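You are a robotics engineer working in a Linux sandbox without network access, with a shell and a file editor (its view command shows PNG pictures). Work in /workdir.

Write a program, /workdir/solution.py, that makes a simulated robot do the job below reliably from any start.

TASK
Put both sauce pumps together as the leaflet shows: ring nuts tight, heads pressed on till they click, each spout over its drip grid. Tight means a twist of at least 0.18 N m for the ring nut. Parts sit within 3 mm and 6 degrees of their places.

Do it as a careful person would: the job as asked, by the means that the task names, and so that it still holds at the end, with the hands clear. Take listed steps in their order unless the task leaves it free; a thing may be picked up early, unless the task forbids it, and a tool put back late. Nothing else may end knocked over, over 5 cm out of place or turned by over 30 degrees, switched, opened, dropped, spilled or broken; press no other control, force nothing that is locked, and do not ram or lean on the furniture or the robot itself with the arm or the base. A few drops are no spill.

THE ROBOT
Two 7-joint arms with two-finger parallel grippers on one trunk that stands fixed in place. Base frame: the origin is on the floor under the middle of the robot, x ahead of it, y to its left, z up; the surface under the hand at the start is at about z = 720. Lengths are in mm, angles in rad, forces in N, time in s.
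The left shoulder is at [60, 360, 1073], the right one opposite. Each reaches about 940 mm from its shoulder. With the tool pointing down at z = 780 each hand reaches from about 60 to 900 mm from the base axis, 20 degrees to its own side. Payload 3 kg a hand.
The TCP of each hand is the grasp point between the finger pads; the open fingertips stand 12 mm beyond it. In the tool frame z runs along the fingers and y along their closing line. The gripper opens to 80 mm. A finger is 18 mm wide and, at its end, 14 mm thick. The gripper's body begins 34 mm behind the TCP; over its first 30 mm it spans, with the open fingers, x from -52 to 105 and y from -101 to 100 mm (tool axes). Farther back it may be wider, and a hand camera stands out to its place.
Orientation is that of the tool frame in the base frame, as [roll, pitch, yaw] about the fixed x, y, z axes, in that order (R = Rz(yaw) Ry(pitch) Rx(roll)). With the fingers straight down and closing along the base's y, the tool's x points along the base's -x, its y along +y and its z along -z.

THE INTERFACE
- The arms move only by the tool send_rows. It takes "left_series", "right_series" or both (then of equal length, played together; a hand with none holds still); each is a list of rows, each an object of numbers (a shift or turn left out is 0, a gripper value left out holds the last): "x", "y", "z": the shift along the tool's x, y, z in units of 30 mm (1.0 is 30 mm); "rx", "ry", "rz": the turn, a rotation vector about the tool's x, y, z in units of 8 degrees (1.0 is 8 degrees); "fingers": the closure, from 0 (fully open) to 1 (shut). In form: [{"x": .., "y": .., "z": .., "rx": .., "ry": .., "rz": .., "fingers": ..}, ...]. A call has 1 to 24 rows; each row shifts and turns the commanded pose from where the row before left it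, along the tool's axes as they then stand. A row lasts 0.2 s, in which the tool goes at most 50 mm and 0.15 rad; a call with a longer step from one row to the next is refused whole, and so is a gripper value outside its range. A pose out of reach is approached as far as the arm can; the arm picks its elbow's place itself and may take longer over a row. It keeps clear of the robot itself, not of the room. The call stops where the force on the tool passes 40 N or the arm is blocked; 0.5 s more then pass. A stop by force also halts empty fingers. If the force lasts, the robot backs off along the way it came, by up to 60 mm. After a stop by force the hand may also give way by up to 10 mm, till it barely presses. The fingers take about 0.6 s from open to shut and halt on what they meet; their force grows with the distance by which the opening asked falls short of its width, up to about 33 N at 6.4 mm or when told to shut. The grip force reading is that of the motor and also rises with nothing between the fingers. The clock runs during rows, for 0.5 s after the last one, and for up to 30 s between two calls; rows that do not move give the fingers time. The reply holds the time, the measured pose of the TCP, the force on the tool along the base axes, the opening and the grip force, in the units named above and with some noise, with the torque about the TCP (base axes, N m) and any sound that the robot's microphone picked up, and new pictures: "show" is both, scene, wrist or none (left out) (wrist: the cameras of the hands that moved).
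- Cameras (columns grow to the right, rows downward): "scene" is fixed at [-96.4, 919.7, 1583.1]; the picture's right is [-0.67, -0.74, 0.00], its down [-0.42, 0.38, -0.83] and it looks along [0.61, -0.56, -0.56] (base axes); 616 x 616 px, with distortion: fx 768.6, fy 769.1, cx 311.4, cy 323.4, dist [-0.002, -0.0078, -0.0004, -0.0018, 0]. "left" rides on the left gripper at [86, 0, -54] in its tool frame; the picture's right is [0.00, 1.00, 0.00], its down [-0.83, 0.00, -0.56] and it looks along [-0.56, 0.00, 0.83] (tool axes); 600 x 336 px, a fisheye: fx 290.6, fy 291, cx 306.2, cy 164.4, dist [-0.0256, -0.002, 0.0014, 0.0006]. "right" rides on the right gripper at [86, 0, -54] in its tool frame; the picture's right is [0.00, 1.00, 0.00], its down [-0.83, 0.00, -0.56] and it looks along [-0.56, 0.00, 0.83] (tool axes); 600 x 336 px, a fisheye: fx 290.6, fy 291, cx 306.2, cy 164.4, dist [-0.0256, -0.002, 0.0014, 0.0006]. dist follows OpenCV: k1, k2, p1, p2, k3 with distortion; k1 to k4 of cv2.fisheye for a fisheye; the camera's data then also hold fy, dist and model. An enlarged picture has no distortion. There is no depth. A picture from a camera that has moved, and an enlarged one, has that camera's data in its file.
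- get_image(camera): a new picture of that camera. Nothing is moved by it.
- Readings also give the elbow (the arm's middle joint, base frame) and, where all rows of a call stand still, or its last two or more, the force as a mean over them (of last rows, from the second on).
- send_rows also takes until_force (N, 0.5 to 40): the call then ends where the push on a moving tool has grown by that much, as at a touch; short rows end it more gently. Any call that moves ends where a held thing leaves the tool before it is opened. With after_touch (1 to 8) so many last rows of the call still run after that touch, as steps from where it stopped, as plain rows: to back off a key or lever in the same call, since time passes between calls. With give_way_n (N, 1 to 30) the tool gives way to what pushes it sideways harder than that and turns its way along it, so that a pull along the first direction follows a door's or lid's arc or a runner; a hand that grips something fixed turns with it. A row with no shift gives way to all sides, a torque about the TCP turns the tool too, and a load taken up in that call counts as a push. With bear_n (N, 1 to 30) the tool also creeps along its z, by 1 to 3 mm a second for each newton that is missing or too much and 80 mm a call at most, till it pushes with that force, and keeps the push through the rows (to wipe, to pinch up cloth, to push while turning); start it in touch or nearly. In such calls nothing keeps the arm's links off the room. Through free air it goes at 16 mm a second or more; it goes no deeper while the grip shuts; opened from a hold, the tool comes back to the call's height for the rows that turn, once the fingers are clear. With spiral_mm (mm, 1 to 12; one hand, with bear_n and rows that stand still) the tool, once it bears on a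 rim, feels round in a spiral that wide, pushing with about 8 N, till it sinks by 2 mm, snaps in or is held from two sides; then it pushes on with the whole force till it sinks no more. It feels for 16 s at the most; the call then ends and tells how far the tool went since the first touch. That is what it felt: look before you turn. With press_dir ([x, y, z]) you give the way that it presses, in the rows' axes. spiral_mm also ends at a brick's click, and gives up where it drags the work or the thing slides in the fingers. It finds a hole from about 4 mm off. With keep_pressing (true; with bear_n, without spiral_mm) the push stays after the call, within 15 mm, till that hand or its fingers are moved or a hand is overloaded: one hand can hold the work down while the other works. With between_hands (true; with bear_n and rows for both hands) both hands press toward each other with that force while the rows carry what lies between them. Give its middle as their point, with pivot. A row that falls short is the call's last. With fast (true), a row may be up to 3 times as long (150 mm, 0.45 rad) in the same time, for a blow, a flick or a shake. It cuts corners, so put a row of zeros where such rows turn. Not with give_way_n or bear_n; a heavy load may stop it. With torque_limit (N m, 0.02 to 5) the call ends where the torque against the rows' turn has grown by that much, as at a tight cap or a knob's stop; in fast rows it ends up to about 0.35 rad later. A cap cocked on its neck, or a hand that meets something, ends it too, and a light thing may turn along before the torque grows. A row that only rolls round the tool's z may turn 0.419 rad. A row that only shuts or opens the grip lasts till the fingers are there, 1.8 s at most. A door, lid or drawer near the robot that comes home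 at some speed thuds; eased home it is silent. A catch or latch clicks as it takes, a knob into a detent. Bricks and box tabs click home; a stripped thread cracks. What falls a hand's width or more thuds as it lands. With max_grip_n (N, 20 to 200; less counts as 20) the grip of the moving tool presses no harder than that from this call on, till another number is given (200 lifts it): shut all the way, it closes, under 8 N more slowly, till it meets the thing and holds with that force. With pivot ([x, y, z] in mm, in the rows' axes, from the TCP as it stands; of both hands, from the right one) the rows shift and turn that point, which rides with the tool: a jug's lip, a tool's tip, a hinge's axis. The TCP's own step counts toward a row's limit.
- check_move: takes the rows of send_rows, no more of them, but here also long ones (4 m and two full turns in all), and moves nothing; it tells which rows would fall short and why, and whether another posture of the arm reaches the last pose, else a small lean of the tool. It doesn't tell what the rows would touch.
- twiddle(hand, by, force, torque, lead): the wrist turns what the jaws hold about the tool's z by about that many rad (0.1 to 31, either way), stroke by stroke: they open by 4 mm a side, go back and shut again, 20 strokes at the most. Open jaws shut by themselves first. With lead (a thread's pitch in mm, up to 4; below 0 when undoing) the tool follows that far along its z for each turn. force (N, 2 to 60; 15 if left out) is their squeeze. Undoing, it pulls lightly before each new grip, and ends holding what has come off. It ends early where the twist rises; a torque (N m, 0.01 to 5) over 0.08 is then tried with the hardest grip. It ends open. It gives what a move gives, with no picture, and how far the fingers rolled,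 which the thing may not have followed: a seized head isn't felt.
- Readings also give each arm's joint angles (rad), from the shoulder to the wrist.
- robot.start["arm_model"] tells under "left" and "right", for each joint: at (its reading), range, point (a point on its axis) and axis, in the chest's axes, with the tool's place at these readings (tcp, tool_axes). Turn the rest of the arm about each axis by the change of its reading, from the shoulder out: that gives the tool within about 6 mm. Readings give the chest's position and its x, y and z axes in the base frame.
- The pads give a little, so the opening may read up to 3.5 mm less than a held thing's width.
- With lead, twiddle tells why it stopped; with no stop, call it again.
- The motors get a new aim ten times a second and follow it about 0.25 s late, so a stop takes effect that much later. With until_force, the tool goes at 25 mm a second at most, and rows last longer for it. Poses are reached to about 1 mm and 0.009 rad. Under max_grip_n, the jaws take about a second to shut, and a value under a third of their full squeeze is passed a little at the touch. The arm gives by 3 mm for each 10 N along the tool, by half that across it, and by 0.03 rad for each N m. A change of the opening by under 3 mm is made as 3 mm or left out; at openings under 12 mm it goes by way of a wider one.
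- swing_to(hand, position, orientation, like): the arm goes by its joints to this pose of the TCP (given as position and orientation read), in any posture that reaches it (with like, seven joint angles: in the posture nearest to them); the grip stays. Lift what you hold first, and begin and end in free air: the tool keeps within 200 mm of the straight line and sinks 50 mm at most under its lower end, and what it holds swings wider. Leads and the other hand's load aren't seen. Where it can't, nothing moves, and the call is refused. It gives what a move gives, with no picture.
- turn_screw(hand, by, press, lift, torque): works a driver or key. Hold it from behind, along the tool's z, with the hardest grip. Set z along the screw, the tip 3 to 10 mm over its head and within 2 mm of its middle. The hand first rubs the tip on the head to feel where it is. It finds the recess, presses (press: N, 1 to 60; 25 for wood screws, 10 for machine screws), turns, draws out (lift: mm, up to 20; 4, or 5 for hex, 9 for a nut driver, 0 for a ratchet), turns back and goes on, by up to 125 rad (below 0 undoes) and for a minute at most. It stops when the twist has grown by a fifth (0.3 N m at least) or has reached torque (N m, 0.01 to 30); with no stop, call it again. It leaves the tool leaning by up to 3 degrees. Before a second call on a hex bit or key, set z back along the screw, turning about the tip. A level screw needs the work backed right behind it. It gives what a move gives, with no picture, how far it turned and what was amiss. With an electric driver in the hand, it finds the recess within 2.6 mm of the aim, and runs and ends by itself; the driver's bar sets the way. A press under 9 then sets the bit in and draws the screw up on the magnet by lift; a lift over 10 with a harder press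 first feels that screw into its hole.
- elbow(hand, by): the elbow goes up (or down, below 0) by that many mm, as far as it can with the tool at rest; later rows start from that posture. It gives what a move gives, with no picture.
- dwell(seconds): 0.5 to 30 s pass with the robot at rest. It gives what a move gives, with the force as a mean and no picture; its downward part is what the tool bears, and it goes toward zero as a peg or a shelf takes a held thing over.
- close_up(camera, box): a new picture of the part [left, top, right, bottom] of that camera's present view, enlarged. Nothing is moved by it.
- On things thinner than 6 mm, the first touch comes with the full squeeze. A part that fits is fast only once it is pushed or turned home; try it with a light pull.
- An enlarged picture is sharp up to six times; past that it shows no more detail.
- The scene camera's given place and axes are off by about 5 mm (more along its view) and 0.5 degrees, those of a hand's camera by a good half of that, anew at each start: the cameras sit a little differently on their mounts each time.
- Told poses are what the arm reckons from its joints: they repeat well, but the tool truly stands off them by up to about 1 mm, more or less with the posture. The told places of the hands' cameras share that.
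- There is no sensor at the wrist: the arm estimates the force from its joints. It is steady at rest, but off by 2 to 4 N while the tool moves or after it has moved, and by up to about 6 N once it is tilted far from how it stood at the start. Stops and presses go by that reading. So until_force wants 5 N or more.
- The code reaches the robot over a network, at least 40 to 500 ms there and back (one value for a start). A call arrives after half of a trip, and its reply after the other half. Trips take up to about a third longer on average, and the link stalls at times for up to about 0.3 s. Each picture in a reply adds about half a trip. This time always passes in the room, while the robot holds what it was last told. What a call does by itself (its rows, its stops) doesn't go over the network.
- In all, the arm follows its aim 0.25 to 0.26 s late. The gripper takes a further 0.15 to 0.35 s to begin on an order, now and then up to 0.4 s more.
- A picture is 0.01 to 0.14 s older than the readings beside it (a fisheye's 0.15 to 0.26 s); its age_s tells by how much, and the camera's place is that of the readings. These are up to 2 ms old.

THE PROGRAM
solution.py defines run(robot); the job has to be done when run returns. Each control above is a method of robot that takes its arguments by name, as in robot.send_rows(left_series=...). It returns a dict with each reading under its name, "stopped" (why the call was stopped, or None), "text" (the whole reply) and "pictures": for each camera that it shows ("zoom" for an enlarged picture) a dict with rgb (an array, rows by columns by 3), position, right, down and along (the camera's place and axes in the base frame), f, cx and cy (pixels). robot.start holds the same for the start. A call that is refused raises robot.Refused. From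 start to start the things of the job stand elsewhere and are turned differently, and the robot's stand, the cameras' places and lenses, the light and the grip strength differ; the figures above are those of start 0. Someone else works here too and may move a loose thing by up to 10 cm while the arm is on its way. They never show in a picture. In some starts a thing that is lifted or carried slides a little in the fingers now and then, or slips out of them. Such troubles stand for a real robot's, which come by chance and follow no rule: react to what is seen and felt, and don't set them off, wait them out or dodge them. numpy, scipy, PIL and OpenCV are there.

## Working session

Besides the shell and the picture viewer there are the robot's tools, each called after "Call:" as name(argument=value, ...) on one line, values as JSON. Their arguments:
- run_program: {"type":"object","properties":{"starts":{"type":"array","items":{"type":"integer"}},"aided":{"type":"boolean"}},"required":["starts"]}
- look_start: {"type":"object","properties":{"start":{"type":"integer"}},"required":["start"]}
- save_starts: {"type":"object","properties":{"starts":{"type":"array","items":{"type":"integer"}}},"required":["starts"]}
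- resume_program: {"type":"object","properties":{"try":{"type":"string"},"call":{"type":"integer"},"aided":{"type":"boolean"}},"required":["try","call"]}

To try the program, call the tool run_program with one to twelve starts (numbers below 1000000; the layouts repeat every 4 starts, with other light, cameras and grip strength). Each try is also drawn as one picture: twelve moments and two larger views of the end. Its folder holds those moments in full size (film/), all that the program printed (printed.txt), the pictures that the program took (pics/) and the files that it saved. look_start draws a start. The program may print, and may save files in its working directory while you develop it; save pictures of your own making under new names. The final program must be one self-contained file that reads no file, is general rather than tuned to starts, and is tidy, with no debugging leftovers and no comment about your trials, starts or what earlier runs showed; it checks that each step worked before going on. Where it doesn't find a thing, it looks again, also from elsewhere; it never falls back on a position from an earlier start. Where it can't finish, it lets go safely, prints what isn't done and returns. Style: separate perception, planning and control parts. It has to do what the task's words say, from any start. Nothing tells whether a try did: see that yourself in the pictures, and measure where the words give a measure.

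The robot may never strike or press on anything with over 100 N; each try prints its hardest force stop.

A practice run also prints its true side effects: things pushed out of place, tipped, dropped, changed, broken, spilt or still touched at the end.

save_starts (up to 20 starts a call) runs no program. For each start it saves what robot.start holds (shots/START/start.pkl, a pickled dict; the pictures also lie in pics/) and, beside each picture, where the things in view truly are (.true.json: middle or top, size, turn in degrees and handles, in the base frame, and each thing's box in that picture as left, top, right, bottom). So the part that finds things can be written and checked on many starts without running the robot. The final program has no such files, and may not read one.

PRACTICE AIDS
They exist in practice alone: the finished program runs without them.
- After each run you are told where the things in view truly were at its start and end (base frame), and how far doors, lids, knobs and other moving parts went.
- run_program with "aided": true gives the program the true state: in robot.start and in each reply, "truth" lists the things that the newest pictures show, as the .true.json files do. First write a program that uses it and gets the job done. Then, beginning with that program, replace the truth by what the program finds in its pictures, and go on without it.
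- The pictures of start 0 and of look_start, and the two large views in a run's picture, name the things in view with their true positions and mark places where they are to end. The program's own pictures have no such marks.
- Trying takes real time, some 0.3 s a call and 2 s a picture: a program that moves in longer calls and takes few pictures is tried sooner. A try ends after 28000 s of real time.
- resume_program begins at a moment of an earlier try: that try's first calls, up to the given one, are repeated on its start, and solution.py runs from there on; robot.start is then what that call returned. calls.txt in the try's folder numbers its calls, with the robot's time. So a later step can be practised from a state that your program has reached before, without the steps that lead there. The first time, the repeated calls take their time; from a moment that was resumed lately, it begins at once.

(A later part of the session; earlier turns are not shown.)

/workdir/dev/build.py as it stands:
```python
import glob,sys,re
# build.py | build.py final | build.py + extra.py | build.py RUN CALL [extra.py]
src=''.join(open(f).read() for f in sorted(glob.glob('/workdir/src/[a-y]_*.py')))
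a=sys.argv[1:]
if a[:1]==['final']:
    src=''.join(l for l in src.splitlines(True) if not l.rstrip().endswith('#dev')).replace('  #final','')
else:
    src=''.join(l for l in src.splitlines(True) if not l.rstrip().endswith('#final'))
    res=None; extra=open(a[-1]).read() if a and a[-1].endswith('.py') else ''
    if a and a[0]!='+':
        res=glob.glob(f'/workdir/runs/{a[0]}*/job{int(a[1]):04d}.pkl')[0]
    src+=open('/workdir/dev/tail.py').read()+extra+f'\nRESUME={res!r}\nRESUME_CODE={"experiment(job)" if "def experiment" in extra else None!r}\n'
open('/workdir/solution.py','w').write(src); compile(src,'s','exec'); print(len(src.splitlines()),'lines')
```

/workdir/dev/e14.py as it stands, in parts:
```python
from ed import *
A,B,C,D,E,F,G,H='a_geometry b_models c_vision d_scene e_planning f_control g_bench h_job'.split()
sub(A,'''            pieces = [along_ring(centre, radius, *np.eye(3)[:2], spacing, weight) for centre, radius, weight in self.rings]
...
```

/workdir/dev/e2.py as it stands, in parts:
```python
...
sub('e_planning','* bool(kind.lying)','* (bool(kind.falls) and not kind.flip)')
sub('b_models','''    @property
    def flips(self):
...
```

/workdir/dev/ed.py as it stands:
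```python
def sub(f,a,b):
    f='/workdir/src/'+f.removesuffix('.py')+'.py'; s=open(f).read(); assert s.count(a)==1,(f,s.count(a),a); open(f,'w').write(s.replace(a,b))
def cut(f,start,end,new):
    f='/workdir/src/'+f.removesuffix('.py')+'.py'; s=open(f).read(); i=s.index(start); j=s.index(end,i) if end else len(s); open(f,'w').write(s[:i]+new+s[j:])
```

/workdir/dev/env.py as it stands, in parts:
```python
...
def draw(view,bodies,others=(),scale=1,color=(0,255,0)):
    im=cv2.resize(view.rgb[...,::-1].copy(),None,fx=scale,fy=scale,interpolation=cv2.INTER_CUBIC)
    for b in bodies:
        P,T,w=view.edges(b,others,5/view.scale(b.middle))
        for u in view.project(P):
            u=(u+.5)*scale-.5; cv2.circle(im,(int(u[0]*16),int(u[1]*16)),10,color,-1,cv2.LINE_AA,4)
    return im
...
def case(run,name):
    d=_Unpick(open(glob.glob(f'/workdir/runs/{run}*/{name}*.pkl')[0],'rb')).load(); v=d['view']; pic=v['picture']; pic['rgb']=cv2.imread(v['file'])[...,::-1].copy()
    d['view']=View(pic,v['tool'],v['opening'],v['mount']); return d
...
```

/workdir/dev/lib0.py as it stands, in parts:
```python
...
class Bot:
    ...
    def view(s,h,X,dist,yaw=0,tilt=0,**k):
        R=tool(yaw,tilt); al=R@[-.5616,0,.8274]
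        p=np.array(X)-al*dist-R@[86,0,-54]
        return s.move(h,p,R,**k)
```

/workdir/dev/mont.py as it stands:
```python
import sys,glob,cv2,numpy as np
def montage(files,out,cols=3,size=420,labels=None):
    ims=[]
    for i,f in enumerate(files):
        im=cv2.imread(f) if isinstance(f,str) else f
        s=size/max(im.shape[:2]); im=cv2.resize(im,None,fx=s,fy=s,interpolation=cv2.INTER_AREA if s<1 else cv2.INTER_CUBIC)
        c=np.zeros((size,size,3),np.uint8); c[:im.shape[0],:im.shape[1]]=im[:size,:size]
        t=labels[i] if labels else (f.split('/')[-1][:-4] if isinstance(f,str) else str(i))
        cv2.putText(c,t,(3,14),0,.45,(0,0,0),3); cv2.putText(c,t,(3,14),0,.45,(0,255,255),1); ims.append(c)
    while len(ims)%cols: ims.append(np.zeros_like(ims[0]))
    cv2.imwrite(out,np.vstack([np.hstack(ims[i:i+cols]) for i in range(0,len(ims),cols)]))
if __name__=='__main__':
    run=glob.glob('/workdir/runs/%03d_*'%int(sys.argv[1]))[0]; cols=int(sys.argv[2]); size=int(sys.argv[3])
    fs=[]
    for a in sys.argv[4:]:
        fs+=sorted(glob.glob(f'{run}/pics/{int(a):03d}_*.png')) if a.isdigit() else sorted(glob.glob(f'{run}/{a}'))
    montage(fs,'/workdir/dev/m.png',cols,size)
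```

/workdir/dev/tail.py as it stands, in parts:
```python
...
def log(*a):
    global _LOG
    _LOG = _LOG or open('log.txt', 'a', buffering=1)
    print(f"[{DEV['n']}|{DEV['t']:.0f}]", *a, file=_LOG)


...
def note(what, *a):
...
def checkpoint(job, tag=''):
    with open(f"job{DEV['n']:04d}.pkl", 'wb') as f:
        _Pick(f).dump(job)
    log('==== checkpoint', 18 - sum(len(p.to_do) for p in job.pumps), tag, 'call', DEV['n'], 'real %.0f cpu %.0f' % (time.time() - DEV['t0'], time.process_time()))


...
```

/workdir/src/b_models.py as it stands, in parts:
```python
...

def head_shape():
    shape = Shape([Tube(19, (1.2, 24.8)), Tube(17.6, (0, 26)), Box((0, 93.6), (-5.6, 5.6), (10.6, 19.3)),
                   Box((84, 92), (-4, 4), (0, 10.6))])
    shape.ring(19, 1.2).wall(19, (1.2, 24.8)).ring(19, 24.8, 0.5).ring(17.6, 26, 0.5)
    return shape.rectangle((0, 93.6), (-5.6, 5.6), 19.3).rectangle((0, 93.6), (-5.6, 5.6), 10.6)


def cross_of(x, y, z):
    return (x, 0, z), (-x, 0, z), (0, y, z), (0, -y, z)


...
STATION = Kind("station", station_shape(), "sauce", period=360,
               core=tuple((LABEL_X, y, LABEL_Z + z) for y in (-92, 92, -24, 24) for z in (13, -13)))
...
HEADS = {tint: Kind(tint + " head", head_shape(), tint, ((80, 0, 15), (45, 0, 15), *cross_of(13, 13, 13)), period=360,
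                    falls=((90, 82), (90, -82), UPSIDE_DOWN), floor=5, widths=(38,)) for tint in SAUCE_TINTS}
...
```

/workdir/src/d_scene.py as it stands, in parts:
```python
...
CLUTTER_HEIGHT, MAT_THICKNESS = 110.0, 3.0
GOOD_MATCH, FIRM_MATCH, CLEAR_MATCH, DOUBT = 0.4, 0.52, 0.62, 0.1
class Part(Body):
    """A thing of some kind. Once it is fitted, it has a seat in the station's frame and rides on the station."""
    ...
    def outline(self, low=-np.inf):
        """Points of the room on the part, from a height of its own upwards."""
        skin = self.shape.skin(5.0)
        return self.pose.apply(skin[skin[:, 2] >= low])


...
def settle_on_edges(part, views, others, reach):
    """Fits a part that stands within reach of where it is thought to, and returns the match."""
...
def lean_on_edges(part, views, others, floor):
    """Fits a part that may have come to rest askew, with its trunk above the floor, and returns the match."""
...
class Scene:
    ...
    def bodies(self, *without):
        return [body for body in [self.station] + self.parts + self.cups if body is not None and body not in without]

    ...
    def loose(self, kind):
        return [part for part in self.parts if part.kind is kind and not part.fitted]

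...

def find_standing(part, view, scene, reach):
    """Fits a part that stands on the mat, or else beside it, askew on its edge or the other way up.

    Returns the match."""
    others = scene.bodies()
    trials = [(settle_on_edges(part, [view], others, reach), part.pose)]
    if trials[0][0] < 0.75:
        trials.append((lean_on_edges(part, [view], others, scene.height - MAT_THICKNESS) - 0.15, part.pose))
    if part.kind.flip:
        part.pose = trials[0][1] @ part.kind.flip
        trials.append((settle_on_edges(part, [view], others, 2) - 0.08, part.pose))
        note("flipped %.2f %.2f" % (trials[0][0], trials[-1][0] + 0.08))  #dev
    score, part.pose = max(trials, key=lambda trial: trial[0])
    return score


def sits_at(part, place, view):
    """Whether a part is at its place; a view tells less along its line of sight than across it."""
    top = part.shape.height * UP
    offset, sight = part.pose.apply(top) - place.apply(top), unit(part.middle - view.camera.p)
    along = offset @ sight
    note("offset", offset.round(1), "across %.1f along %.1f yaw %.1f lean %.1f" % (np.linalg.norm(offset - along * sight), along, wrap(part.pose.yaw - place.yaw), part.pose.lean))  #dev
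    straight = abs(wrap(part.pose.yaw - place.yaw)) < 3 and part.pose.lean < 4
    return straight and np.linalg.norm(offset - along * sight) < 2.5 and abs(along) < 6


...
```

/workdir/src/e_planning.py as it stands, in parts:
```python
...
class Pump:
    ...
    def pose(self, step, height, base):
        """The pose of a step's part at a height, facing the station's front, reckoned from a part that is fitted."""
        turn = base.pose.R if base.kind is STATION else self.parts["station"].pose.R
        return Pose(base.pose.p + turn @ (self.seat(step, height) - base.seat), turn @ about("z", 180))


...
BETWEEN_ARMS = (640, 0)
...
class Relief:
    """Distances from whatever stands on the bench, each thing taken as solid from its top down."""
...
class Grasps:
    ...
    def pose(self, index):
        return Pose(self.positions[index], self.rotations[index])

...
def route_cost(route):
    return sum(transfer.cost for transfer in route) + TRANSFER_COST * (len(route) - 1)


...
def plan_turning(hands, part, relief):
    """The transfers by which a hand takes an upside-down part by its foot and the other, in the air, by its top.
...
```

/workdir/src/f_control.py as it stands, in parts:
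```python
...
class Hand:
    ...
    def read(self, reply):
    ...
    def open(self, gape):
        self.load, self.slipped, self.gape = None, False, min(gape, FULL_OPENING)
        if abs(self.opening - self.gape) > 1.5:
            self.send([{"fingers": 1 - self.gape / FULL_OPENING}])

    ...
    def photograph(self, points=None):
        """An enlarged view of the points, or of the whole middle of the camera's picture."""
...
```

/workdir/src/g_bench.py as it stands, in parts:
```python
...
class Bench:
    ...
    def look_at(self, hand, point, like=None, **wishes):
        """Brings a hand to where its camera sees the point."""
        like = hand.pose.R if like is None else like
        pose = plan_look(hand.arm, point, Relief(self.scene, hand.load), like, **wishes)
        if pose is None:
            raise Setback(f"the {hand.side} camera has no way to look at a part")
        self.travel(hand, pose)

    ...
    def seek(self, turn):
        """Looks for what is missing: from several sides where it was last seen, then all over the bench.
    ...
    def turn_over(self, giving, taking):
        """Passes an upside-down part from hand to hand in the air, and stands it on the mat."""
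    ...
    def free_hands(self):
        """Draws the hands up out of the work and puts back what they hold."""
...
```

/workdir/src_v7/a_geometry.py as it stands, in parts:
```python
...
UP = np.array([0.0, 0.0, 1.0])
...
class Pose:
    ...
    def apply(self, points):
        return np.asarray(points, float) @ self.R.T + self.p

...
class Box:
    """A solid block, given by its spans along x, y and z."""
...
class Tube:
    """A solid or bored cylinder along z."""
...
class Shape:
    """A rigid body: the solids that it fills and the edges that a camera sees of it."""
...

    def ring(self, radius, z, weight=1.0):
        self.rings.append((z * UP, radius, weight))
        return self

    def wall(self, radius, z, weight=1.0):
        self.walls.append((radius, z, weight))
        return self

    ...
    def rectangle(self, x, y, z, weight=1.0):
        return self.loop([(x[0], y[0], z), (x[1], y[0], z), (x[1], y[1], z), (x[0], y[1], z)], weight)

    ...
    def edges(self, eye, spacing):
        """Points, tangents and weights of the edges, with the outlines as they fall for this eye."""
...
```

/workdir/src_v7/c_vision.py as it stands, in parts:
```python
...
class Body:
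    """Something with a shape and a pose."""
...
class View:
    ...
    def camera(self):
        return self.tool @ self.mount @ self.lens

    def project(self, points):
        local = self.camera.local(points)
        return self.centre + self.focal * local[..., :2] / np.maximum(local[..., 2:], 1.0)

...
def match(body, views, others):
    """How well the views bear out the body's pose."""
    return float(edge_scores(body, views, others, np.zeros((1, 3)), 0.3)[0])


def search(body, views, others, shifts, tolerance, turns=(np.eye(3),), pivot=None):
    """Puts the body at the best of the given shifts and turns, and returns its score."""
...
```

```bash
cd /workdir/dev; cat ed.py; cat > xi.py <<'EOF'

def invert(bench, part):
    flip = part.kind.flip
    twin = Part(part.kind, part.pose @ flip)
    both = [T._replace(part=part, grasp=flip @ T.grasp, goal=T.goal @ flip) for T in plan_turning(bench.hands, twin, Relief(bench.scene, part))]
    note('route', both)
    assert np.isfinite(route_cost(both))
    bench.turn_over(*both)


def experiment(job):
    bench, scene = job.bench, job.bench.scene
    log([(p.kind.name, p.pose.p.round(), round(p.pose.lean)) for p in scene.parts])
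    scene.last_seen = np.array([640., 210, 723]); bench.seek(0)
    for part in scene.loose(HEADS['red']):
        if not part.upright:
            part.pose = part.pose @ part.kind.flip
    for kind in (HEADS['red'],):
        part = min(scene.loose(kind), key=lambda p: np.linalg.norm(p.pose.p[:2] - BETWEEN_ARMS))
        try:
            invert(bench, part)
        except Setback as s:
            log('SETBACK', s); bench.free_hands()
        for slant, span in ((10, 150), (40, 150), (30, 240), (30, 340)):
            bench.look_at(bench.hands[0], part.middle, slant=slant, span=span)
            v = bench.hands[0].photograph(part.outline() if span < 200 else None); note('look', part, v, scene.bodies(), part.pose, match(part, [v], scene.bodies()))
        checkpoint(job)
EOF
cd ..; python3 dev/build.py 034 239 dev/xi.py
```

```text
def sub(f,a,b):
    f='/workdir/src/'+f.removesuffix('.py')+'.py'; s=open(f).read(); assert s.count(a)==1,(f,s.count(a),a); open(f,'w').write(s.replace(a,b))
def cut(f,start,end,new):
    f='/workdir/src/'+f.removesuffix('.py')+'.py'; s=open(f).read(); i=s.index(start); j=s.index(end,i) if end else len(s); open(f,'w').write(s[:i]+new+s[j:])
2613 lines
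```

Call:
resume_program(try="034_start58", call=239)

```text
start 58: the program ran to its end; ended at 444 s after 58 calls; force stops 0; side effects: sp head is still touched; picture: runs/035_start58/film.png
truly, at the start (base frame, mm): sauce station middle [820.0, 188.0, 769.0], turned -104.0 degrees; drip grid middle [598.0, 346.0, 730.0], turned -91.0 degrees; pump lid middle [890.0, 416.0, 738.0], turned -94.0 degrees; pump barrel middle [875.0, 562.0, 769.0], turned -89.0 degrees; valve ball middle [588.0, 192.0, 738.0], turned -56.0 degrees; spring middle [779.0, -140.0, 748.0], turned -113.0 degrees; plunger middle [785.0, 425.0, 762.0], turned -121.0 degrees; portion collar middle [779.0, 5.0, 729.0], turned -111.0 degrees; drip grid middle [620.0, 86.0, 730.0], turned -89.0 degrees; pump lid middle [879.0, -42.0, 738.0], turned -94.0 degrees; pump barrel middle [888.0, -143.0, 769.0], turned -125.0 degrees; valve ball middle [613.0, 155.0, 738.0], turned -56.0 degrees; spring middle [779.0, -188.0, 748.0], turned -98.0 degrees; plunger middle [746.0, 534.0, 762.0], turned -57.0 degrees; portion collar middle [731.0, 16.0, 729.0], turned -74.0 degrees; ring nut middle [700.0, 368.0, 736.0], turned -88.0 degrees
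truly, at the end (base frame, mm): sauce station middle [820.0, 188.0, 769.0], turned -104.0 degrees; drip grid middle [598.0, 346.0, 730.0], turned -91.0 degrees; pump lid middle [890.0, 416.0, 738.0], turned -94.0 degrees; pump barrel middle [875.0, 562.0, 769.0], turned -89.0 degrees; valve ball middle [588.0, 192.0, 738.0], turned -56.0 degrees; spring middle [779.0, -140.0, 748.0], turned -113.0 degrees; plunger middle [785.0, 425.0, 762.0], turned -121.0 degrees; portion collar middle [779.0, 5.0, 729.0], turned -111.0 degrees; drip grid middle [622.0, 88.0, 730.0], turned 92.0 degrees; pump lid middle [879.0, -42.0, 738.0], turned -94.0 degrees; pump barrel middle [888.0, -143.0, 769.0], turned -125.0 degrees; valve ball middle [613.0, 155.0, 738.0], turned -56.0 degrees; spring middle [779.0, -188.0, 748.0], turned -98.0 degrees; plunger middle [746.0, 534.0, 762.0], turned -57.0 degrees; portion collar middle [731.0, 16.0, 729.0], turned -74.0 degrees; ring nut middle [700.0, 368.0, 736.0], turned -88.0 degrees
riment
    log('SETBACK', s); bench.free_hands()
                       ~~~~~~~~~~~~~~~~^^
  File "solution.py", line 2133, in free_hands
    self.set_down(hand, plan_put_back(hand, self.scene, self.origin))
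    ~~~~~~~~~~~~~^^^^^^^^^^^^^^^^^^^^^^^^^^^^^^^^^^^^^^^^^^^^^^^^^^^^
  File "solution.py", line 2054, in set_down
    hand.trim(hand.holding(spot.raised(6)), 0.7)
    ~~~~~~~~~^^^^^^^^^^^^^^^^^^^^^^^^^^^^^^^^^^^
  File "solution.py", line 1812, in trim
    raise Setback(f"the {self.side} hand does not get where it is sent")
<run_path>.Setback: the right hand does not get where it is sent
```

```bash
cd /workdir; cut -c1-200 runs/035*/log.txt | grep -v '^  ' | head -80
```

```text
[239|0] [('lid', array([879., -43., 723.]), 0), ('lid', array([891., 416., 723.]), 0), ('barrel', array([ 890., -144.,  723.]), 0), ('barrel', array([877., 562., 723.]), 0), ('ring nut', array([701., 
[240|358] send_ r 3  [636.5 230.1 917.4] F [ 0.  -0.8 -1.1] M [-0.04  0.    0.02] w 48.6  stops so far: 1, the hardest at 48 N 
[241|361] swing r 0  [ 430.1 -450.2 1059.4] F [ 1.5  0.1 -0.4] M [0.12 0.11 0.03] w 48.6  stops so far: 1, the hardest at 48 N [-0.2 -0.5 -0.   2.6 -0.   1.  -0.2]
[242|364] swing l 0  [536.4 210.6 997.8] F [-0.9  2.5 -1.6] M [-0.13  0.14  0.03] w 47.9  stops so far: 1, the hardest at 48 N [ 0.3 -0.1 -0.   2.3 -0.   0.9  0.3]
[243|365] send_ l 1  [536.7 210.2 997.9] F [-0.9  2.4 -1.7] M [-0.17  0.16  0.04] w 47.9  stops so far: 1, the hardest at 48 N 
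[244|366] send_ l 1  [536.4 209.6 997.6] F [-0.9  2.5 -1.8] M [-0.2   0.17  0.04] w 47.9  stops so far: 1, the hardest at 48 N 
[245|367] send_ l 1  [536.4 209.6 997.6] F [-0.9  2.6 -1.9] M [-0.22  0.16  0.04] w 47.9  stops so far: 1, the hardest at 48 N 
[247|370] swing l 0  [725.8 312.3 915.6] F [-1.9 -2.1 -2.1] M [ 0.11 -0.04  0.09] w 47.9  stops so far: 1, the hardest at 48 N [-0.2  0.9  0.2  1.2  0.3  1.6  0.8]
[248|371] send_ l 1  [725.9 312.7 908.6] F [-1.5 -1.  -1.2] M [0.03 0.11 0.25] w 47.9  stops so far: 1, the hardest at 48 N 
[249|372] send_ l 1  [726.  312.8 908.6] F [-1.5 -1.  -1.2] M [0.04 0.09 0.24] w 47.9  stops so far: 1, the hardest at 48 N 
[250|372] * sighting red head 0.88 at [640.  210.3 749. ] moved [0. 0. 0.] turned [0. 0. 0.] lean 180.0 o0250_1
[250|372] * sighting red head 0.88 at [640.3 210.6 723. ] moved [0. 0. 0.] turned [0. 0. 0.] lean 0.0 o0250_2
[250|372] * sighting red head 0.56 at [629.5 222.1 741.9] moved [0. 0. 0.] turned [0. 0. 0.] lean 90.0 o0250_3
[250|372]   route red head pass left cost 0.7 tilt 0 yaw -0->-180 to [640.  -9. 943.]
[250|372]   route red head pass right cost 4.0 tilt 0 yaw -100->0 to [640.  -9. 943.]
[251|375] send_ l 1  [726.  312.8 915.1] F [-2.1  0.2 -4.4] M [-0.23  0.24  0.06] w 47.9  stops so far: 1, the hardest at 48 N 
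[252|377] swing l 0  [634.9 234.1 915.1] F [ 0.2  0.8 -1. ] M [0.11 0.19 0.1 ] w 47.9  stops so far: 1, the hardest at 48 N [ 0.2  0.3  0.   2.1 -0.   0.7  0.2]
[253|378] send_ l 1  [635.1 233.7 889.9] F [-0.5  0.4  0.2] M [-0.08  0.11  0.13] w 47.9  stops so far: 1, the hardest at 48 N 
[254|379] send_ l 1  [635.  233.8 889.7] F [-0.5  0.6 -0.1] M [-0.09  0.09  0.13] w 47.9  stops so far: 1, the hardest at 48 N 
[255|379] * flipped 0.87 0.86
[255|379] * confirm red head 0.87 at [640.7 210.4 723. ] moved [0.6 0.1 0. ] turned [-0.  -0.   0.2] lean 0.0 o0255_4
[256|380] send_ l 4  [644.8 210.  781.2] F [-1.3  0.6 -0.2] M [-0.1   0.01 -0.01] w 47.9  stops so far: 1, the hardest at 48 N 
[257|381] send_ l 1  [644.4 210.2 781.1] F [-0.9  1.1 -0.3] M [-0.15  0.02 -0.01] w 47.9  stops so far: 1, the hardest at 48 N 
[258|382] send_ l 1  [644.4 210.2 781.1] F [-0.9  1.  -0.3] M [-0.15  0.03 -0.01] w 47.9  stops so far: 1, the hardest at 48 N 
[259|382] * flipped 0.81 0.74
[259|382] * confirm red head 0.81 at [640.7 210.9 723. ] moved [0.1 0.5 0. ] turned [-0.   0.   0.5] lean 0.0 o0259_5
[260|383] send_ l 1  [644.4 211.3 771.2] F [-0.3  0.7 -0.5] M [-0.03  0.07  0.1 ] w 47.9  stops so far: 1, the hardest at 48 N 
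[261|385] send_ l 8 {'until_force': 7.0} [644.4 210.6 739.7] F [-0.5  1.2  0.1] M [-0.05  0.05  0.21] w 47.9  stops so far: 1, the hardest at 48 N 
[262|387] send_ l 1 {'max_grip_n': 200, 'fingers': np.float64(0.58)} [644.4 210.6 739.9] F [-0.6  1.5 -0.4] M [-0.12  0.01  0.19] w 37.4  stops so far: 1, the hardest at 48 N 
[263|387] send_ l 1  [644.4 211.1 770.2] F [ 0.   1.1 -0.1] M [-0.17  0.06  0.02] w 37.4  stops so far: 1, the hardest at 48 N 
[263|387] * carry 0 []
[264|389] send_ l 5  [643.9 211.5 914.9] F [ 0.   0.9 -0.3] M [0.   0.15 0.04] w 37.4  stops so far: 1, the hardest at 48 N 
[265|392] swing l 0  [639.6 208.2 939.2] F [-0.2  0.9 -2. ] M [ 0.02  0.06 -0.2 ] w 37.4  stops so far: 1, the hardest at 48 N [ 0.3  0.3 -0.   2.   0.   0.8  2. ]
[266|394] swing r 0  [ 640.4 -199.4 1024.9] F [ 0.1 -0.1 -0.9] M [ 0.03 -0.14  0.13] w 48.6  stops so far: 1, the hardest at 48 N [ 0.3  0.2 -0.   1.9 -0.   1.   0.3]
[267|396] send_ r 3  [ 640.1 -199.7  942. ] F [ 0.3 -0.7 -1. ] M [ 0.02  0.08 -0.04] w 48.6  stops so far: 1, the hardest at 48 N 
[268|400] send_ l 17  [639.5   8.1 939.1] F [-0.7  1.  -0.6] M [0.12 0.26 0.1 ] w 37.4  stops so far: 1, the hardest at 48 N [-0.2  0.7  0.5  1.9  1.6  1.2  0.8]
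[269|403] send_ r 14  [ 640.7 -100.2  943.5] F [ 0.7  0.1 -1.2] M [-0.01 -0.08  0.05] w 48.6  stops so far: 1, the hardest at 48 N [-0.3  0.7  0.4  1.9  1.5  1.3 -1. ]
[270|404] send_ l 1  [639.2   8.  939.1] F [-1.2  0.1 -0.3] M [0.12 0.18 0.11] w 37.4  stops so far: 1, the hardest at 48 N 
[271|405] send_ l 1  [639.2   8.  939.1] F [-1.3  0.  -0.3] M [0.13 0.18 0.11] w 37.4  stops so far: 1, the hardest at 48 N 
[272|405] * in hand red head 0.77 at [639.6  -8.9 942.7] moved [-0.2 -0.  -0. ] turned [-0.2  0.3  0.1] lean 90.1 o0272_6
[273|406] send_ r 2  [639.3 -39.4 942. ] F [ 1.4 -0.4 -2.1] M [ 0.07 -0.07  0.15] w 48.6  stops so far: 1, the hardest at 48 N 
[274|407] send_ r 1  [639.6 -39.6 942.3] F [ 1.4  0.1 -2. ] M [ 0.08 -0.06  0.1 ] w 48.6  stops so far: 1, the hardest at 48 N 
[275|410] send_ r 10 {'until_force': 7.0} [639.7   0.1 942.5] F [ 0.  -0.3 -1.3] M [-0.03 -0.09 -0.08] w 48.6  stops so far: 1, the hardest at 48 N 
[276|411] send_ r 1 {'max_grip_n': 200, 'fingers': np.float64(0.58)} [639.8  -0.  942.9] F [-0.2 -0.3 -0.6] M [-0.01 -0.07 -0.08] w 37.8  stops so far: 1, the hardest at 48 N 
[277|412] send_ l 1 {'fingers': np.float64(0.4)} [639.2   8.  939. ] F [-0.9 -0.5  0.6] M [0.15 0.08 0.11] w 48.6  stops so far: 1, the hardest at 48 N 
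[278|416] send_ l 17  [639.3 208.7 939.5] F [1.6 0.2 0.3] M [0.04 0.16 0.12] w 48.6  stops so far: 1, the hardest at 48 N [ 0.3  0.3 -0.   2.   0.   0.8  2. ]
[279|420] send_ r 17  [ 639.9 -200.   943.7] F [ 1.   0.8 -1.6] M [-0.13  0.15  0.  ] w 37.8  stops so far: 1, the hardest at 48 N [ 0.3  0.3  0.   2.  -0.   0.8  0.3]
[280|422] send_ l 3  [ 639.3  208.  1030.3] F [-0.6  0.8 -0.5] M [-0.09  0.11  0.05] w 48.6  stops so far: 1, the hardest at 48 N 
[281|426] swing l 0  [ 429.9  450.3 1060.3] F [ 1.1  0.  -0.2] M [ 0.11  0.03 -0.1 ] w 48.6  stops so far: 1, the hardest at 48 N [-0.2 -0.5 -0.   2.6 -0.   1.  -0.2]
[281|426] * carry 0 []
[282|430] swing r 0  [630.5 201.6 915. ] F [-0.8 -0.9 -0.4] M [ 0.15 -0.11 -0.08] w 37.8  stops so far: 1, the hardest at 48 N [ 0.8  1.1  0.   0.7 -0.   1.3 -2.4]
[283|432] send_ r 5  [635.5 205.9 824.8] F [-0.3 -0.6 -0.1] M [ 0.16 -0.01 -0.01] w 37.8  right hand out of reach, approached as far as the arm can: row 4 (row 4: the arm is stretched; short by 31.0 m
[284|433] send_ r 1  [635.4 206.1 825. ] F [-0.2 -0.6  0.3] M [ 0.17 -0.02  0.01] w 37.8  stops so far: 1, the hardest at 48 N 
[285|433] send_ r 1  [635.4 206.1 825. ] F [-0.1 -0.7  0. ] M [ 0.17 -0.01  0.  ] w 37.8  stops so far: 1, the hardest at 48 N 
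[286|433] * in hand red head 0.70 at [635.2 206.4 835.8] moved [-0.4  0.3  1.9] turned [-0.5  2.1  2. ] lean 178.2 o0286_7
[287|435] send_ r 3  [635.9 205.7 807.2] F [-0.1 -0.4 -0.9] M [ 0.02 -0.1  -0.05] w 37.8  right hand out of reach, approached as far as the arm can: row 1 (row 1: the arm is stretched; short by 9.0 mm
[288|435] send_ r 2  [635.5 205.4 796.5] F [-0.1 -1.  -1.5] M [ 0.09 -0.1   0.11] w 37.8  right hand out of reach, approached as far as the arm can: row 1 (row 1: the arm is stretched; short by 22.0 m
[289|436] send_ r 2  [635.4 205.3 788.5] F [-0.2 -1.7 -0.9] M [ 0.29 -0.15  0.06] w 37.8  right hand out of reach, approached as far as the arm can: row 1 (row 1: the arm is stretched; short by 18.0 m
[289|436] SETBACK the right hand does not get where it is sent
[290|438] send_ r 2  [635.8 204.7 858.8] F [-0.5 -1.4 -0.3] M [ 0.1 -0.1  0.1] w 37.8  stops so far: 1, the hardest at 48 N 
[290|438] * carry 0 []
[291|440] send_ r 3  [637.4 207.3 806.4] F [-0.5 -0.5 -1.9] M [-0.02 -0.22  0.04] w 37.8  right hand out of reach, approached as far as the arm can: row 2 (row 2: the arm is stretched; short by 11.0 m
[292|440] send_ r 1  [637.3 207.  805.2] F [-0.2 -0.4 -1.9] M [-0.02 -0.21  0.07] w 37.8  stops so far: 1, the hardest at 48 N 
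[293|441] send_ r 1  [637.3 207.1 805.3] F [-0.1 -0.2 -1.9] M [-0.03 -0.19  0.07] w 37.8  stops so far: 1, the hardest at 48 N 
[294|441] * in hand red head 0.78 at [637.1 207.4 816.1] moved [ 0.3  0.  -0. ] turned [-0.   0.1  0.3] lean 179.5 o0294_8
[295|442] send_ r 2  [636.8 207.  785.1] F [-0.2  0.  -1.7] M [-0.09 -0.08 -0.07] w 37.8  right hand out of reach, approached as far as the arm can: row 1 (row 1: the arm is stretched; short by 11.0 m
[296|443] send_ r 2  [636.3 206.2 775. ] F [ 0.2 -0.1 -0.1] M [-0.06 -0.21  0.02] w 37.8  right hand out of reach, approached as far as the arm can: row 1 (row 1: the arm is stretched; short by 11.0 m
[297|444] send_ r 1  [636.3 205.8 771.8] F [ 0.2 -0.4  0.2] M [-0.09 -0.07  0.19] w 37.8  right hand out of reach, approached as far as the arm can: row 1 (row 1: the arm is stretched; short by 28.0 m
[297|444] Traceback (most recent call last):
<run_path>.Setback: the right hand does not get where it is sent

During handling of the above exception, another exception occurred:

Traceback (most recent call last):
<run_path>.Setback: the right hand does not get where it is sent

[297|444] END real 83 cpu 6
```

View /workdir/runs/035_start58/film.png

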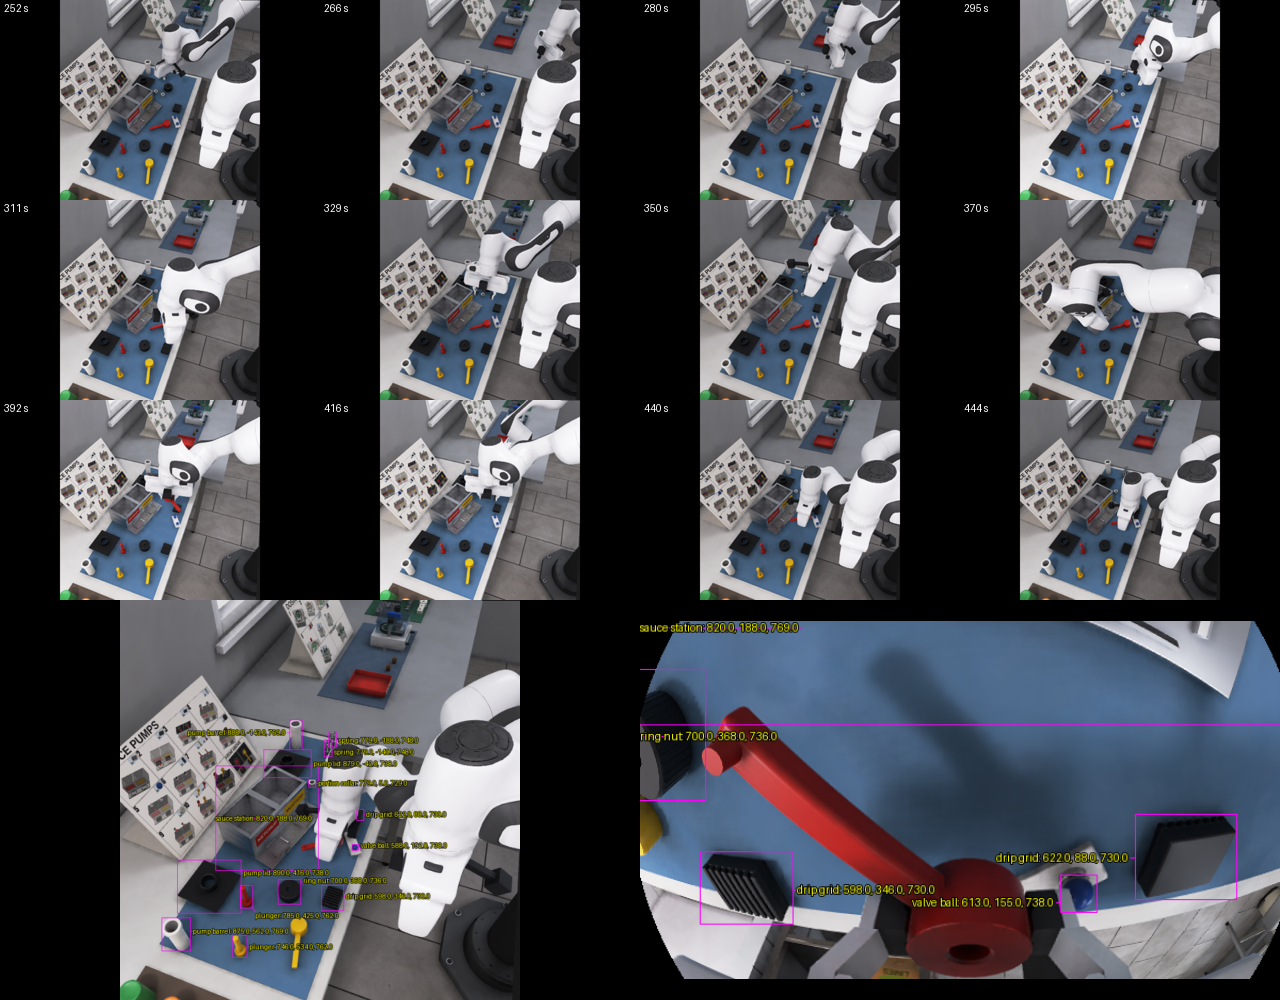

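```bash
cd /workdir; cat dev/m.py; python3 dev/m.py 035 600 2 o0286_7 o0294_8
```

```text
import sys,glob,cv2,numpy as np,os
# usage: m.py run size cols names...
run=glob.glob(f'/workdir/runs/{sys.argv[1]}*')[0]; size,cols=int(sys.argv[2]),int(sys.argv[3]); ims=[]
for n in sys.argv[4:]:
    if ':' in n: r,n=n.split(':'); run=glob.glob(f'/workdir/runs/{r}*')[0]
    f=sorted(glob.glob(f'{run}/{n}*.jpg')+glob.glob(f'{run}/{n}*.png'))[0]; im=cv2.imread(f); im=cv2.resize(im,(size,size*im.shape[0]//im.shape[1]),interpolation=cv2.INTER_AREA)
    c=np.zeros((size,size,3),np.uint8); c[:im.shape[0]]=im[:size]; cv2.putText(c,os.path.basename(f)[:-4],(4,14),0,.45,(0,255,255),1); ims.append(c)
while len(ims)%cols: ims.append(ims[0]*0)
cv2.imwrite('/workdir/dev/m.png',np.vstack([np.hstack(ims[i:i+cols]) for i in range(0,len(ims),cols)]))
```

View /workdir/dev/m.png

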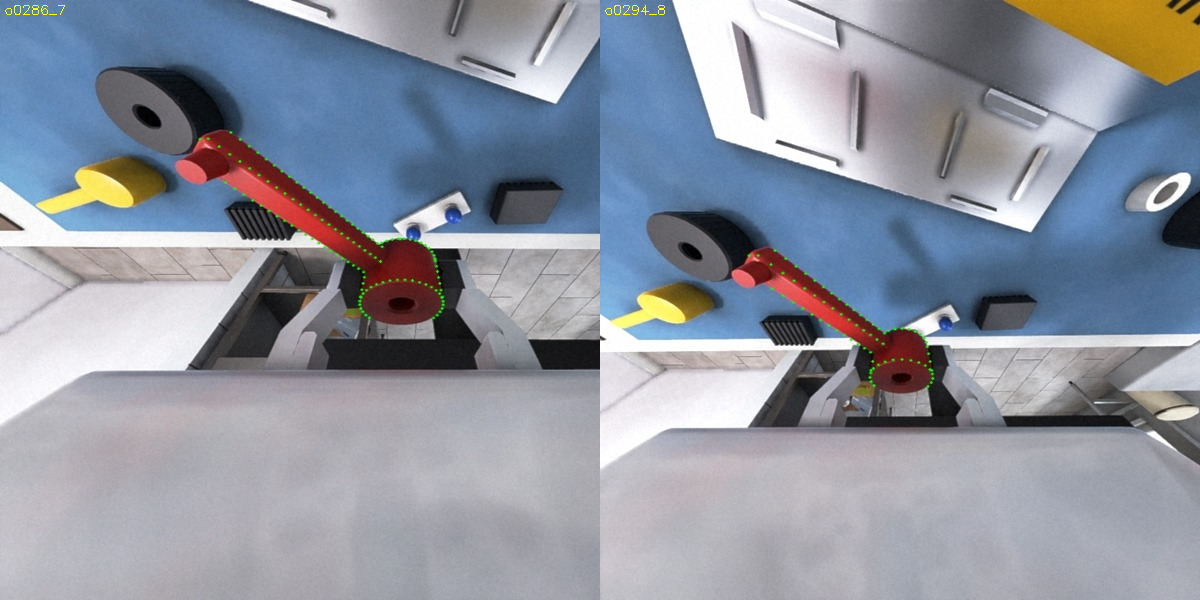

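```bash
cd /workdir/dev; python3 - <<'EOF'
from ed import *
sub('a_geometry','''    def ring(self, radius, z, weight=1.0):
        self.rings.append((z * UP, radius, weight))''','''    def ring(self, radius, z, weight=1.0, x=0.0):
        self.rings.append((np.array([x, 0.0, z]), radius, weight))''')
EOF
cat > t60.py <<'EOF'
exec(open('env.py').read())
ims=[]
for n in ('o0286_7','o0294_8'):
    d=case('035',n); v=d['view']; b=d['body']
    sh=Shape([Tube(1,(5,6))]).ring(6.2,0).ring(19,0).ring(4.6,0,x=88)
    for c in (b.pose.apply([0,0,5]),b.pose.apply([88,0,5])):
        im=draw(v,[Body(sh,b.pose)],scale=5); u=((v.project(c)+.5)*5).astype(int)
        ims.append(im[u[1]-250:u[1]+250,u[0]-250:u[0]+250])
cv2.imwrite('m.png',np.vstack([np.hstack(ims[:2]),np.hstack(ims[2:])]))
EOF
python3 t60.py
```

```text
(no output)
```

View /workdir/dev/m.png

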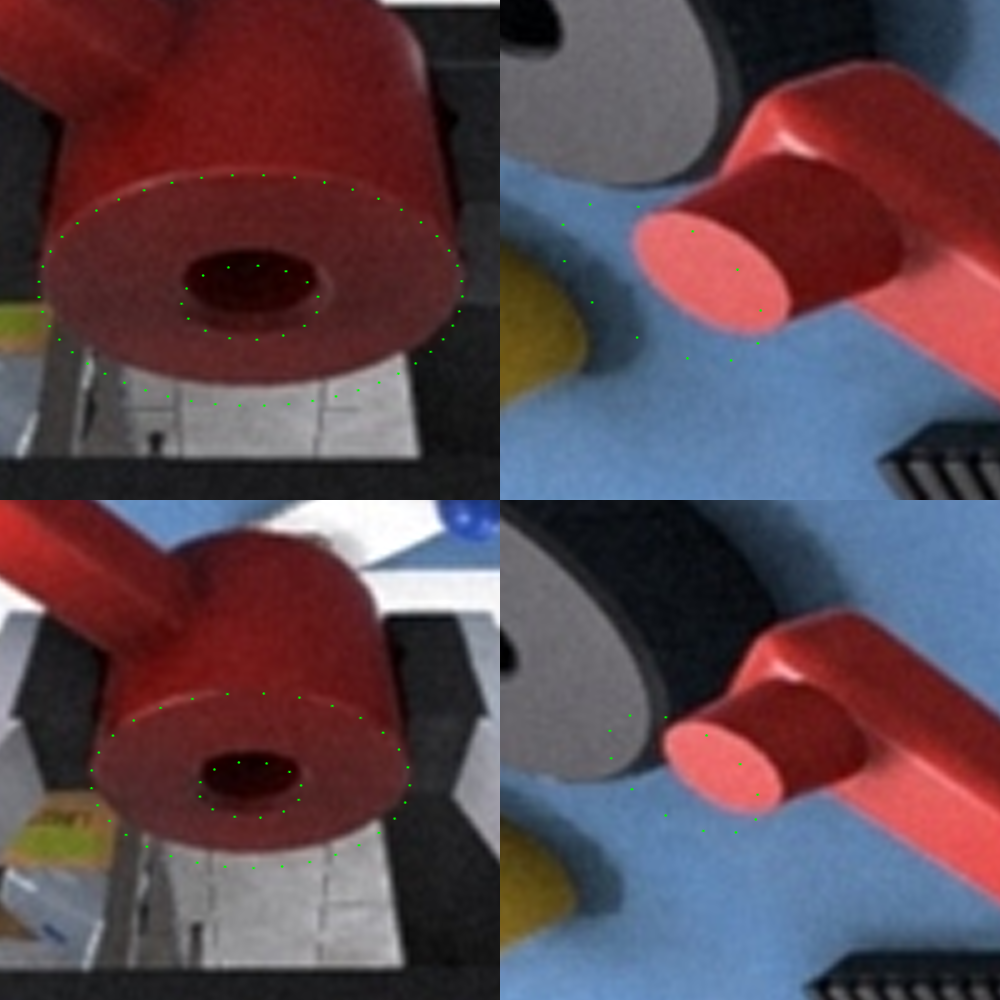

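```bash
cd /workdir/dev; python3 - <<'EOF'
from ed import *
cut('b_models','def head_shape():','def cross_of','''def head_shape():
    shape = Shape([Tube(19, (1.2, 24.8)), Tube(17.6, (24.8, 26)), Tube(17.6, (0, 1.2), 7.4),
                   Box((0, 93.6), (-5.6, 5.6), (10.6, 19.3)), Box((84, 92), (-4, 4), (2, 10.6))])
    shape.ring(19, 1.2).wall(19, (1.2, 24.8)).ring(19, 24.8, 0.5).ring(17.6, 26, 0.5)
    shape.ring(6.15, 1.2, 3).ring(3.8, 2, 2, x=88)
    return shape.rectangle((0, 93.6), (-5.6, 5.6), 19.3).rectangle((0, 93.6), (-5.6, 5.6), 10.6)


''')
cut('d_scene','def find_standing(','def sits_at','''def evidence(body, view, others):
    """How much of the body's edges a view shows, weighed by how well they match."""
    return (match(body, [view], others) - GOOD_MATCH) * view.edges(body, others, 1.5)[2].sum()


def find_standing(part, view, scene, reach):
    """Fits a part that stands on the mat, or else beside it, askew on its edge or the other way up.

    Returns the match."""
    others = scene.bodies(part)
    trials = [(settle_on_edges(part, [view], others, reach), part.pose)]
    if trials[0][0] < 0.75:
        trials.append((lean_on_edges(part, [view], others, scene.height - MAT_THICKNESS) - 0.15, part.pose))
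    score, part.pose = max(trials, key=lambda trial: trial[0])
    if part.kind.flip:
        twin = Part(part.kind, trials[0][1] @ part.kind.flip)
        twin_score = settle_on_edges(twin, [view], others, 2)
        note("flipped %.2f %.2f  %.0f %.0f" % (score, twin_score, evidence(part, view, others), evidence(twin, view, others)))  #dev
        if twin_score > FIRM_MATCH and evidence(twin, view, others) > 1.15 * evidence(part, view, others):
            score, part.pose = twin_score, twin.pose
    return score


''')
EOF
cat > t61.py <<'EOF'
exec(open('env.py').read())
import re
class Sc:
    def __init__(s,o,h): s.o,s.height=o,h
    def bodies(s,*w): return [b for b in s.o if b not in w]
last=[None]
def note(*a): last[0]=a[0]
for run in sys.argv[1:]:
  for d in sorted(glob.glob(f'/workdir/runs/{run}*')):
    for l in open(d+'/log.txt'):
        m=re.search(r'\* (confirm|look) (drip grid|ring nut|red head|yellow head) ([\d.]+) .*lean ([\d.]+) (o\d+_\d)',l)
        if not m: continue
        c=case(os.path.basename(d),m[5]); p=c['body']; p.shape=p.kind.shape; p.pose=c['before']; p.pose.R=Rotation.from_matrix(p.pose.R).as_matrix()
        st=[b for b in c['others'] if getattr(b,'kind',None) is STATION][0]
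        lean0=p.pose.lean
        s=find_standing(p,c['view'],Sc(c['others'],st.pose.p[2]),5)
        print(os.path.basename(d),m[5],m[2],m[3],'%.2f'%s,last[0],'lean %.0f->%.0f'%(lean0,p.pose.lean),'span %.0f'%np.linalg.norm(p.middle-c['view'].camera.p),flush=True)
EOF
(time python3 t61.py 030 > /tmp/a.txt) 2>&1 | grep real & python3 t61.py 032 033 034 035 > /tmp/b.txt; wait; python3 - <<'EOF'
import re,collections
R=collections.defaultdict(list)
for l in open('/tmp/a.txt').readlines()+[l for l in open('/tmp/b.txt') if l.startswith('032')]:
    m=re.search(r'o\d+_\d (\w+ \w+) ([\d.]+) ([\d.-]+) flipped ([\d.-]+) ([\d.-]+)  (-?\d+) (-?\d+) lean (\d+)->(\d+)',l)
    k=m[1].split()[1]; r=int(m[7])/max(int(m[6]),1); R[k].append(r)
    if r>0.85 or abs(float(m[2])-float(m[3]))>0.08: print(l.strip())
for k,v in R.items(): print(k,len(v),'ratio min %.2f med %.2f max %.2f'%(min(v),sorted(v)[len(v)//2],max(v)))
EOF
grep -v '^032' /tmp/b.txt
```

```text
real	0m12.289s
030_start45 o0693_4 ring nut 0.94 0.57 flipped 0.92 0.57  17 20 lean 0->180 span 133
030_start47 o0592_0 ring nut 1.01 0.62 flipped 1.00 0.62  46 59 lean 0->180 span 136
030_start47 o0706_0 ring nut 1.02 0.67 flipped 1.01 0.67  17 70 lean 0->180 span 137
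030_start48 o0498_2 ring nut 0.99 0.61 flipped 0.98 0.61  9 62 lean 0->180 span 125
030_start50 o0616_9 ring nut 1.01 0.62 flipped 1.00 0.62  21 56 lean 0->180 span 126
030_start50 o0729_9 ring nut 1.00 0.62 flipped 1.00 0.62  17 66 lean 0->180 span 127
030_start51 o0642_0 ring nut 0.95 0.61 flipped 0.94 0.61  14 40 lean 0->180 span 131
030_start52 o0493_2 ring nut 0.97 0.60 flipped 0.96 0.60  25 47 lean 0->180 span 132
030_start54 o0580_5 ring nut 0.94 0.61 flipped 0.93 0.61  1 60 lean 0->180 span 131
030_start54 o0669_5 ring nut 0.94 0.58 flipped 0.93 0.58  18 49 lean 0->180 span 128
032_start58 o0589_5 ring nut 0.93 0.57 flipped 0.92 0.57  1 51 lean 0->180 span 120
032_start58 o0692_5 ring nut 0.96 0.58 flipped 0.95 0.58  -1 54 lean 0->180 span 120
032_start59 o0549_0 ring nut 0.95 0.57 flipped 0.94 0.57  -3 50 lean 0->180 span 125
032_start59 o0655_0 ring nut 0.94 0.61 flipped 0.93 0.61  -8 56 lean 0->180 span 129
032_start61 o0649_9 ring nut 0.98 0.97 flipped 0.97 0.61  34 39 lean 0->0 span 131
grid 47 ratio min -0.63 med -0.20 max 0.32
nut 46 ratio min -0.24 med 0.39 max 60.00
head 50 ratio min -138.00 med 0.55 max 0.75
033_start58 o0039_1 drip grid 0.78 0.77 flipped 0.77 0.38  86 -3 lean 0->0 span 241
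033_start58 o0043_2 drip grid 1.01 1.00 flipped 1.00 0.59  140 25 lean 0->0 span 127
033_start58 o0075_5 drip grid 0.65 0.52 flipped 0.74 0.52  4 6 lean 180->0 span 124
033_start58 o0081_6 drip grid 0.44 0.93 flipped 0.93 0.54  89 28 lean 180->180 span 190
033_start58 o0085_7 drip grid 0.34 0.87 flipped 0.87 0.56  73 34 lean 180->180 span 191
033_start58 o0091_8 red head 0.87 0.87 flipped 0.87 0.61  134 74 lean 0->0 span 234
033_start58 o0095_9 red head 0.80 0.80 flipped 0.80 0.50  77 24 lean 0->0 span 150
033_start58 o0108_0 red head 0.06 0.08 flipped 0.08 0.09  -72 -100 lean 0->0 span 150
033_start58 o0112_1 red head 0.01 0.05 flipped 0.05 0.06  -90 -120 lean 0->0 span 149
033_start58 o0117_2 ring nut 0.84 0.83 flipped 0.83 0.49  125 28 lean 0->0 span 240
033_start58 o0122_3 ring nut 0.95 0.59 flipped 0.94 0.59  8 51 lean 0->180 span 130
033_start58 o0156_6 ring nut 0.83 0.82 flipped 0.82 0.64  57 -23 lean 180->180 span 130
033_start58 o0163_7 ring nut 0.50 0.68 flipped 0.68 0.54  87 14 lean 180->180 span 190
033_start58 o0167_8 ring nut 0.58 0.84 flipped 0.84 0.63  85 -1 lean 180->180 span 190
034_start58 o0222_4 red head 0.82 0.82 flipped 0.63 0.82  86 122 lean 180->0 span 242
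034_start58 o0231_5 red head 0.00 0.00 flipped 0.00 0.00  -0 -0 lean 180->180 span 356
034_start58 o0236_6 red head 0.70 0.88 flipped 0.66 0.88  96 133 lean 180->0 span 189
034_start58 o0239_7 red head 0.68 0.87 flipped 0.65 0.87  95 132 lean 180->0 span 189
035_start58 o0255_4 red head 0.87 0.87 flipped 0.87 0.60  133 71 lean 0->0 span 234
035_start58 o0259_5 red head 0.81 0.83 flipped 0.83 0.54  80 32 lean 0->0 span 143
```

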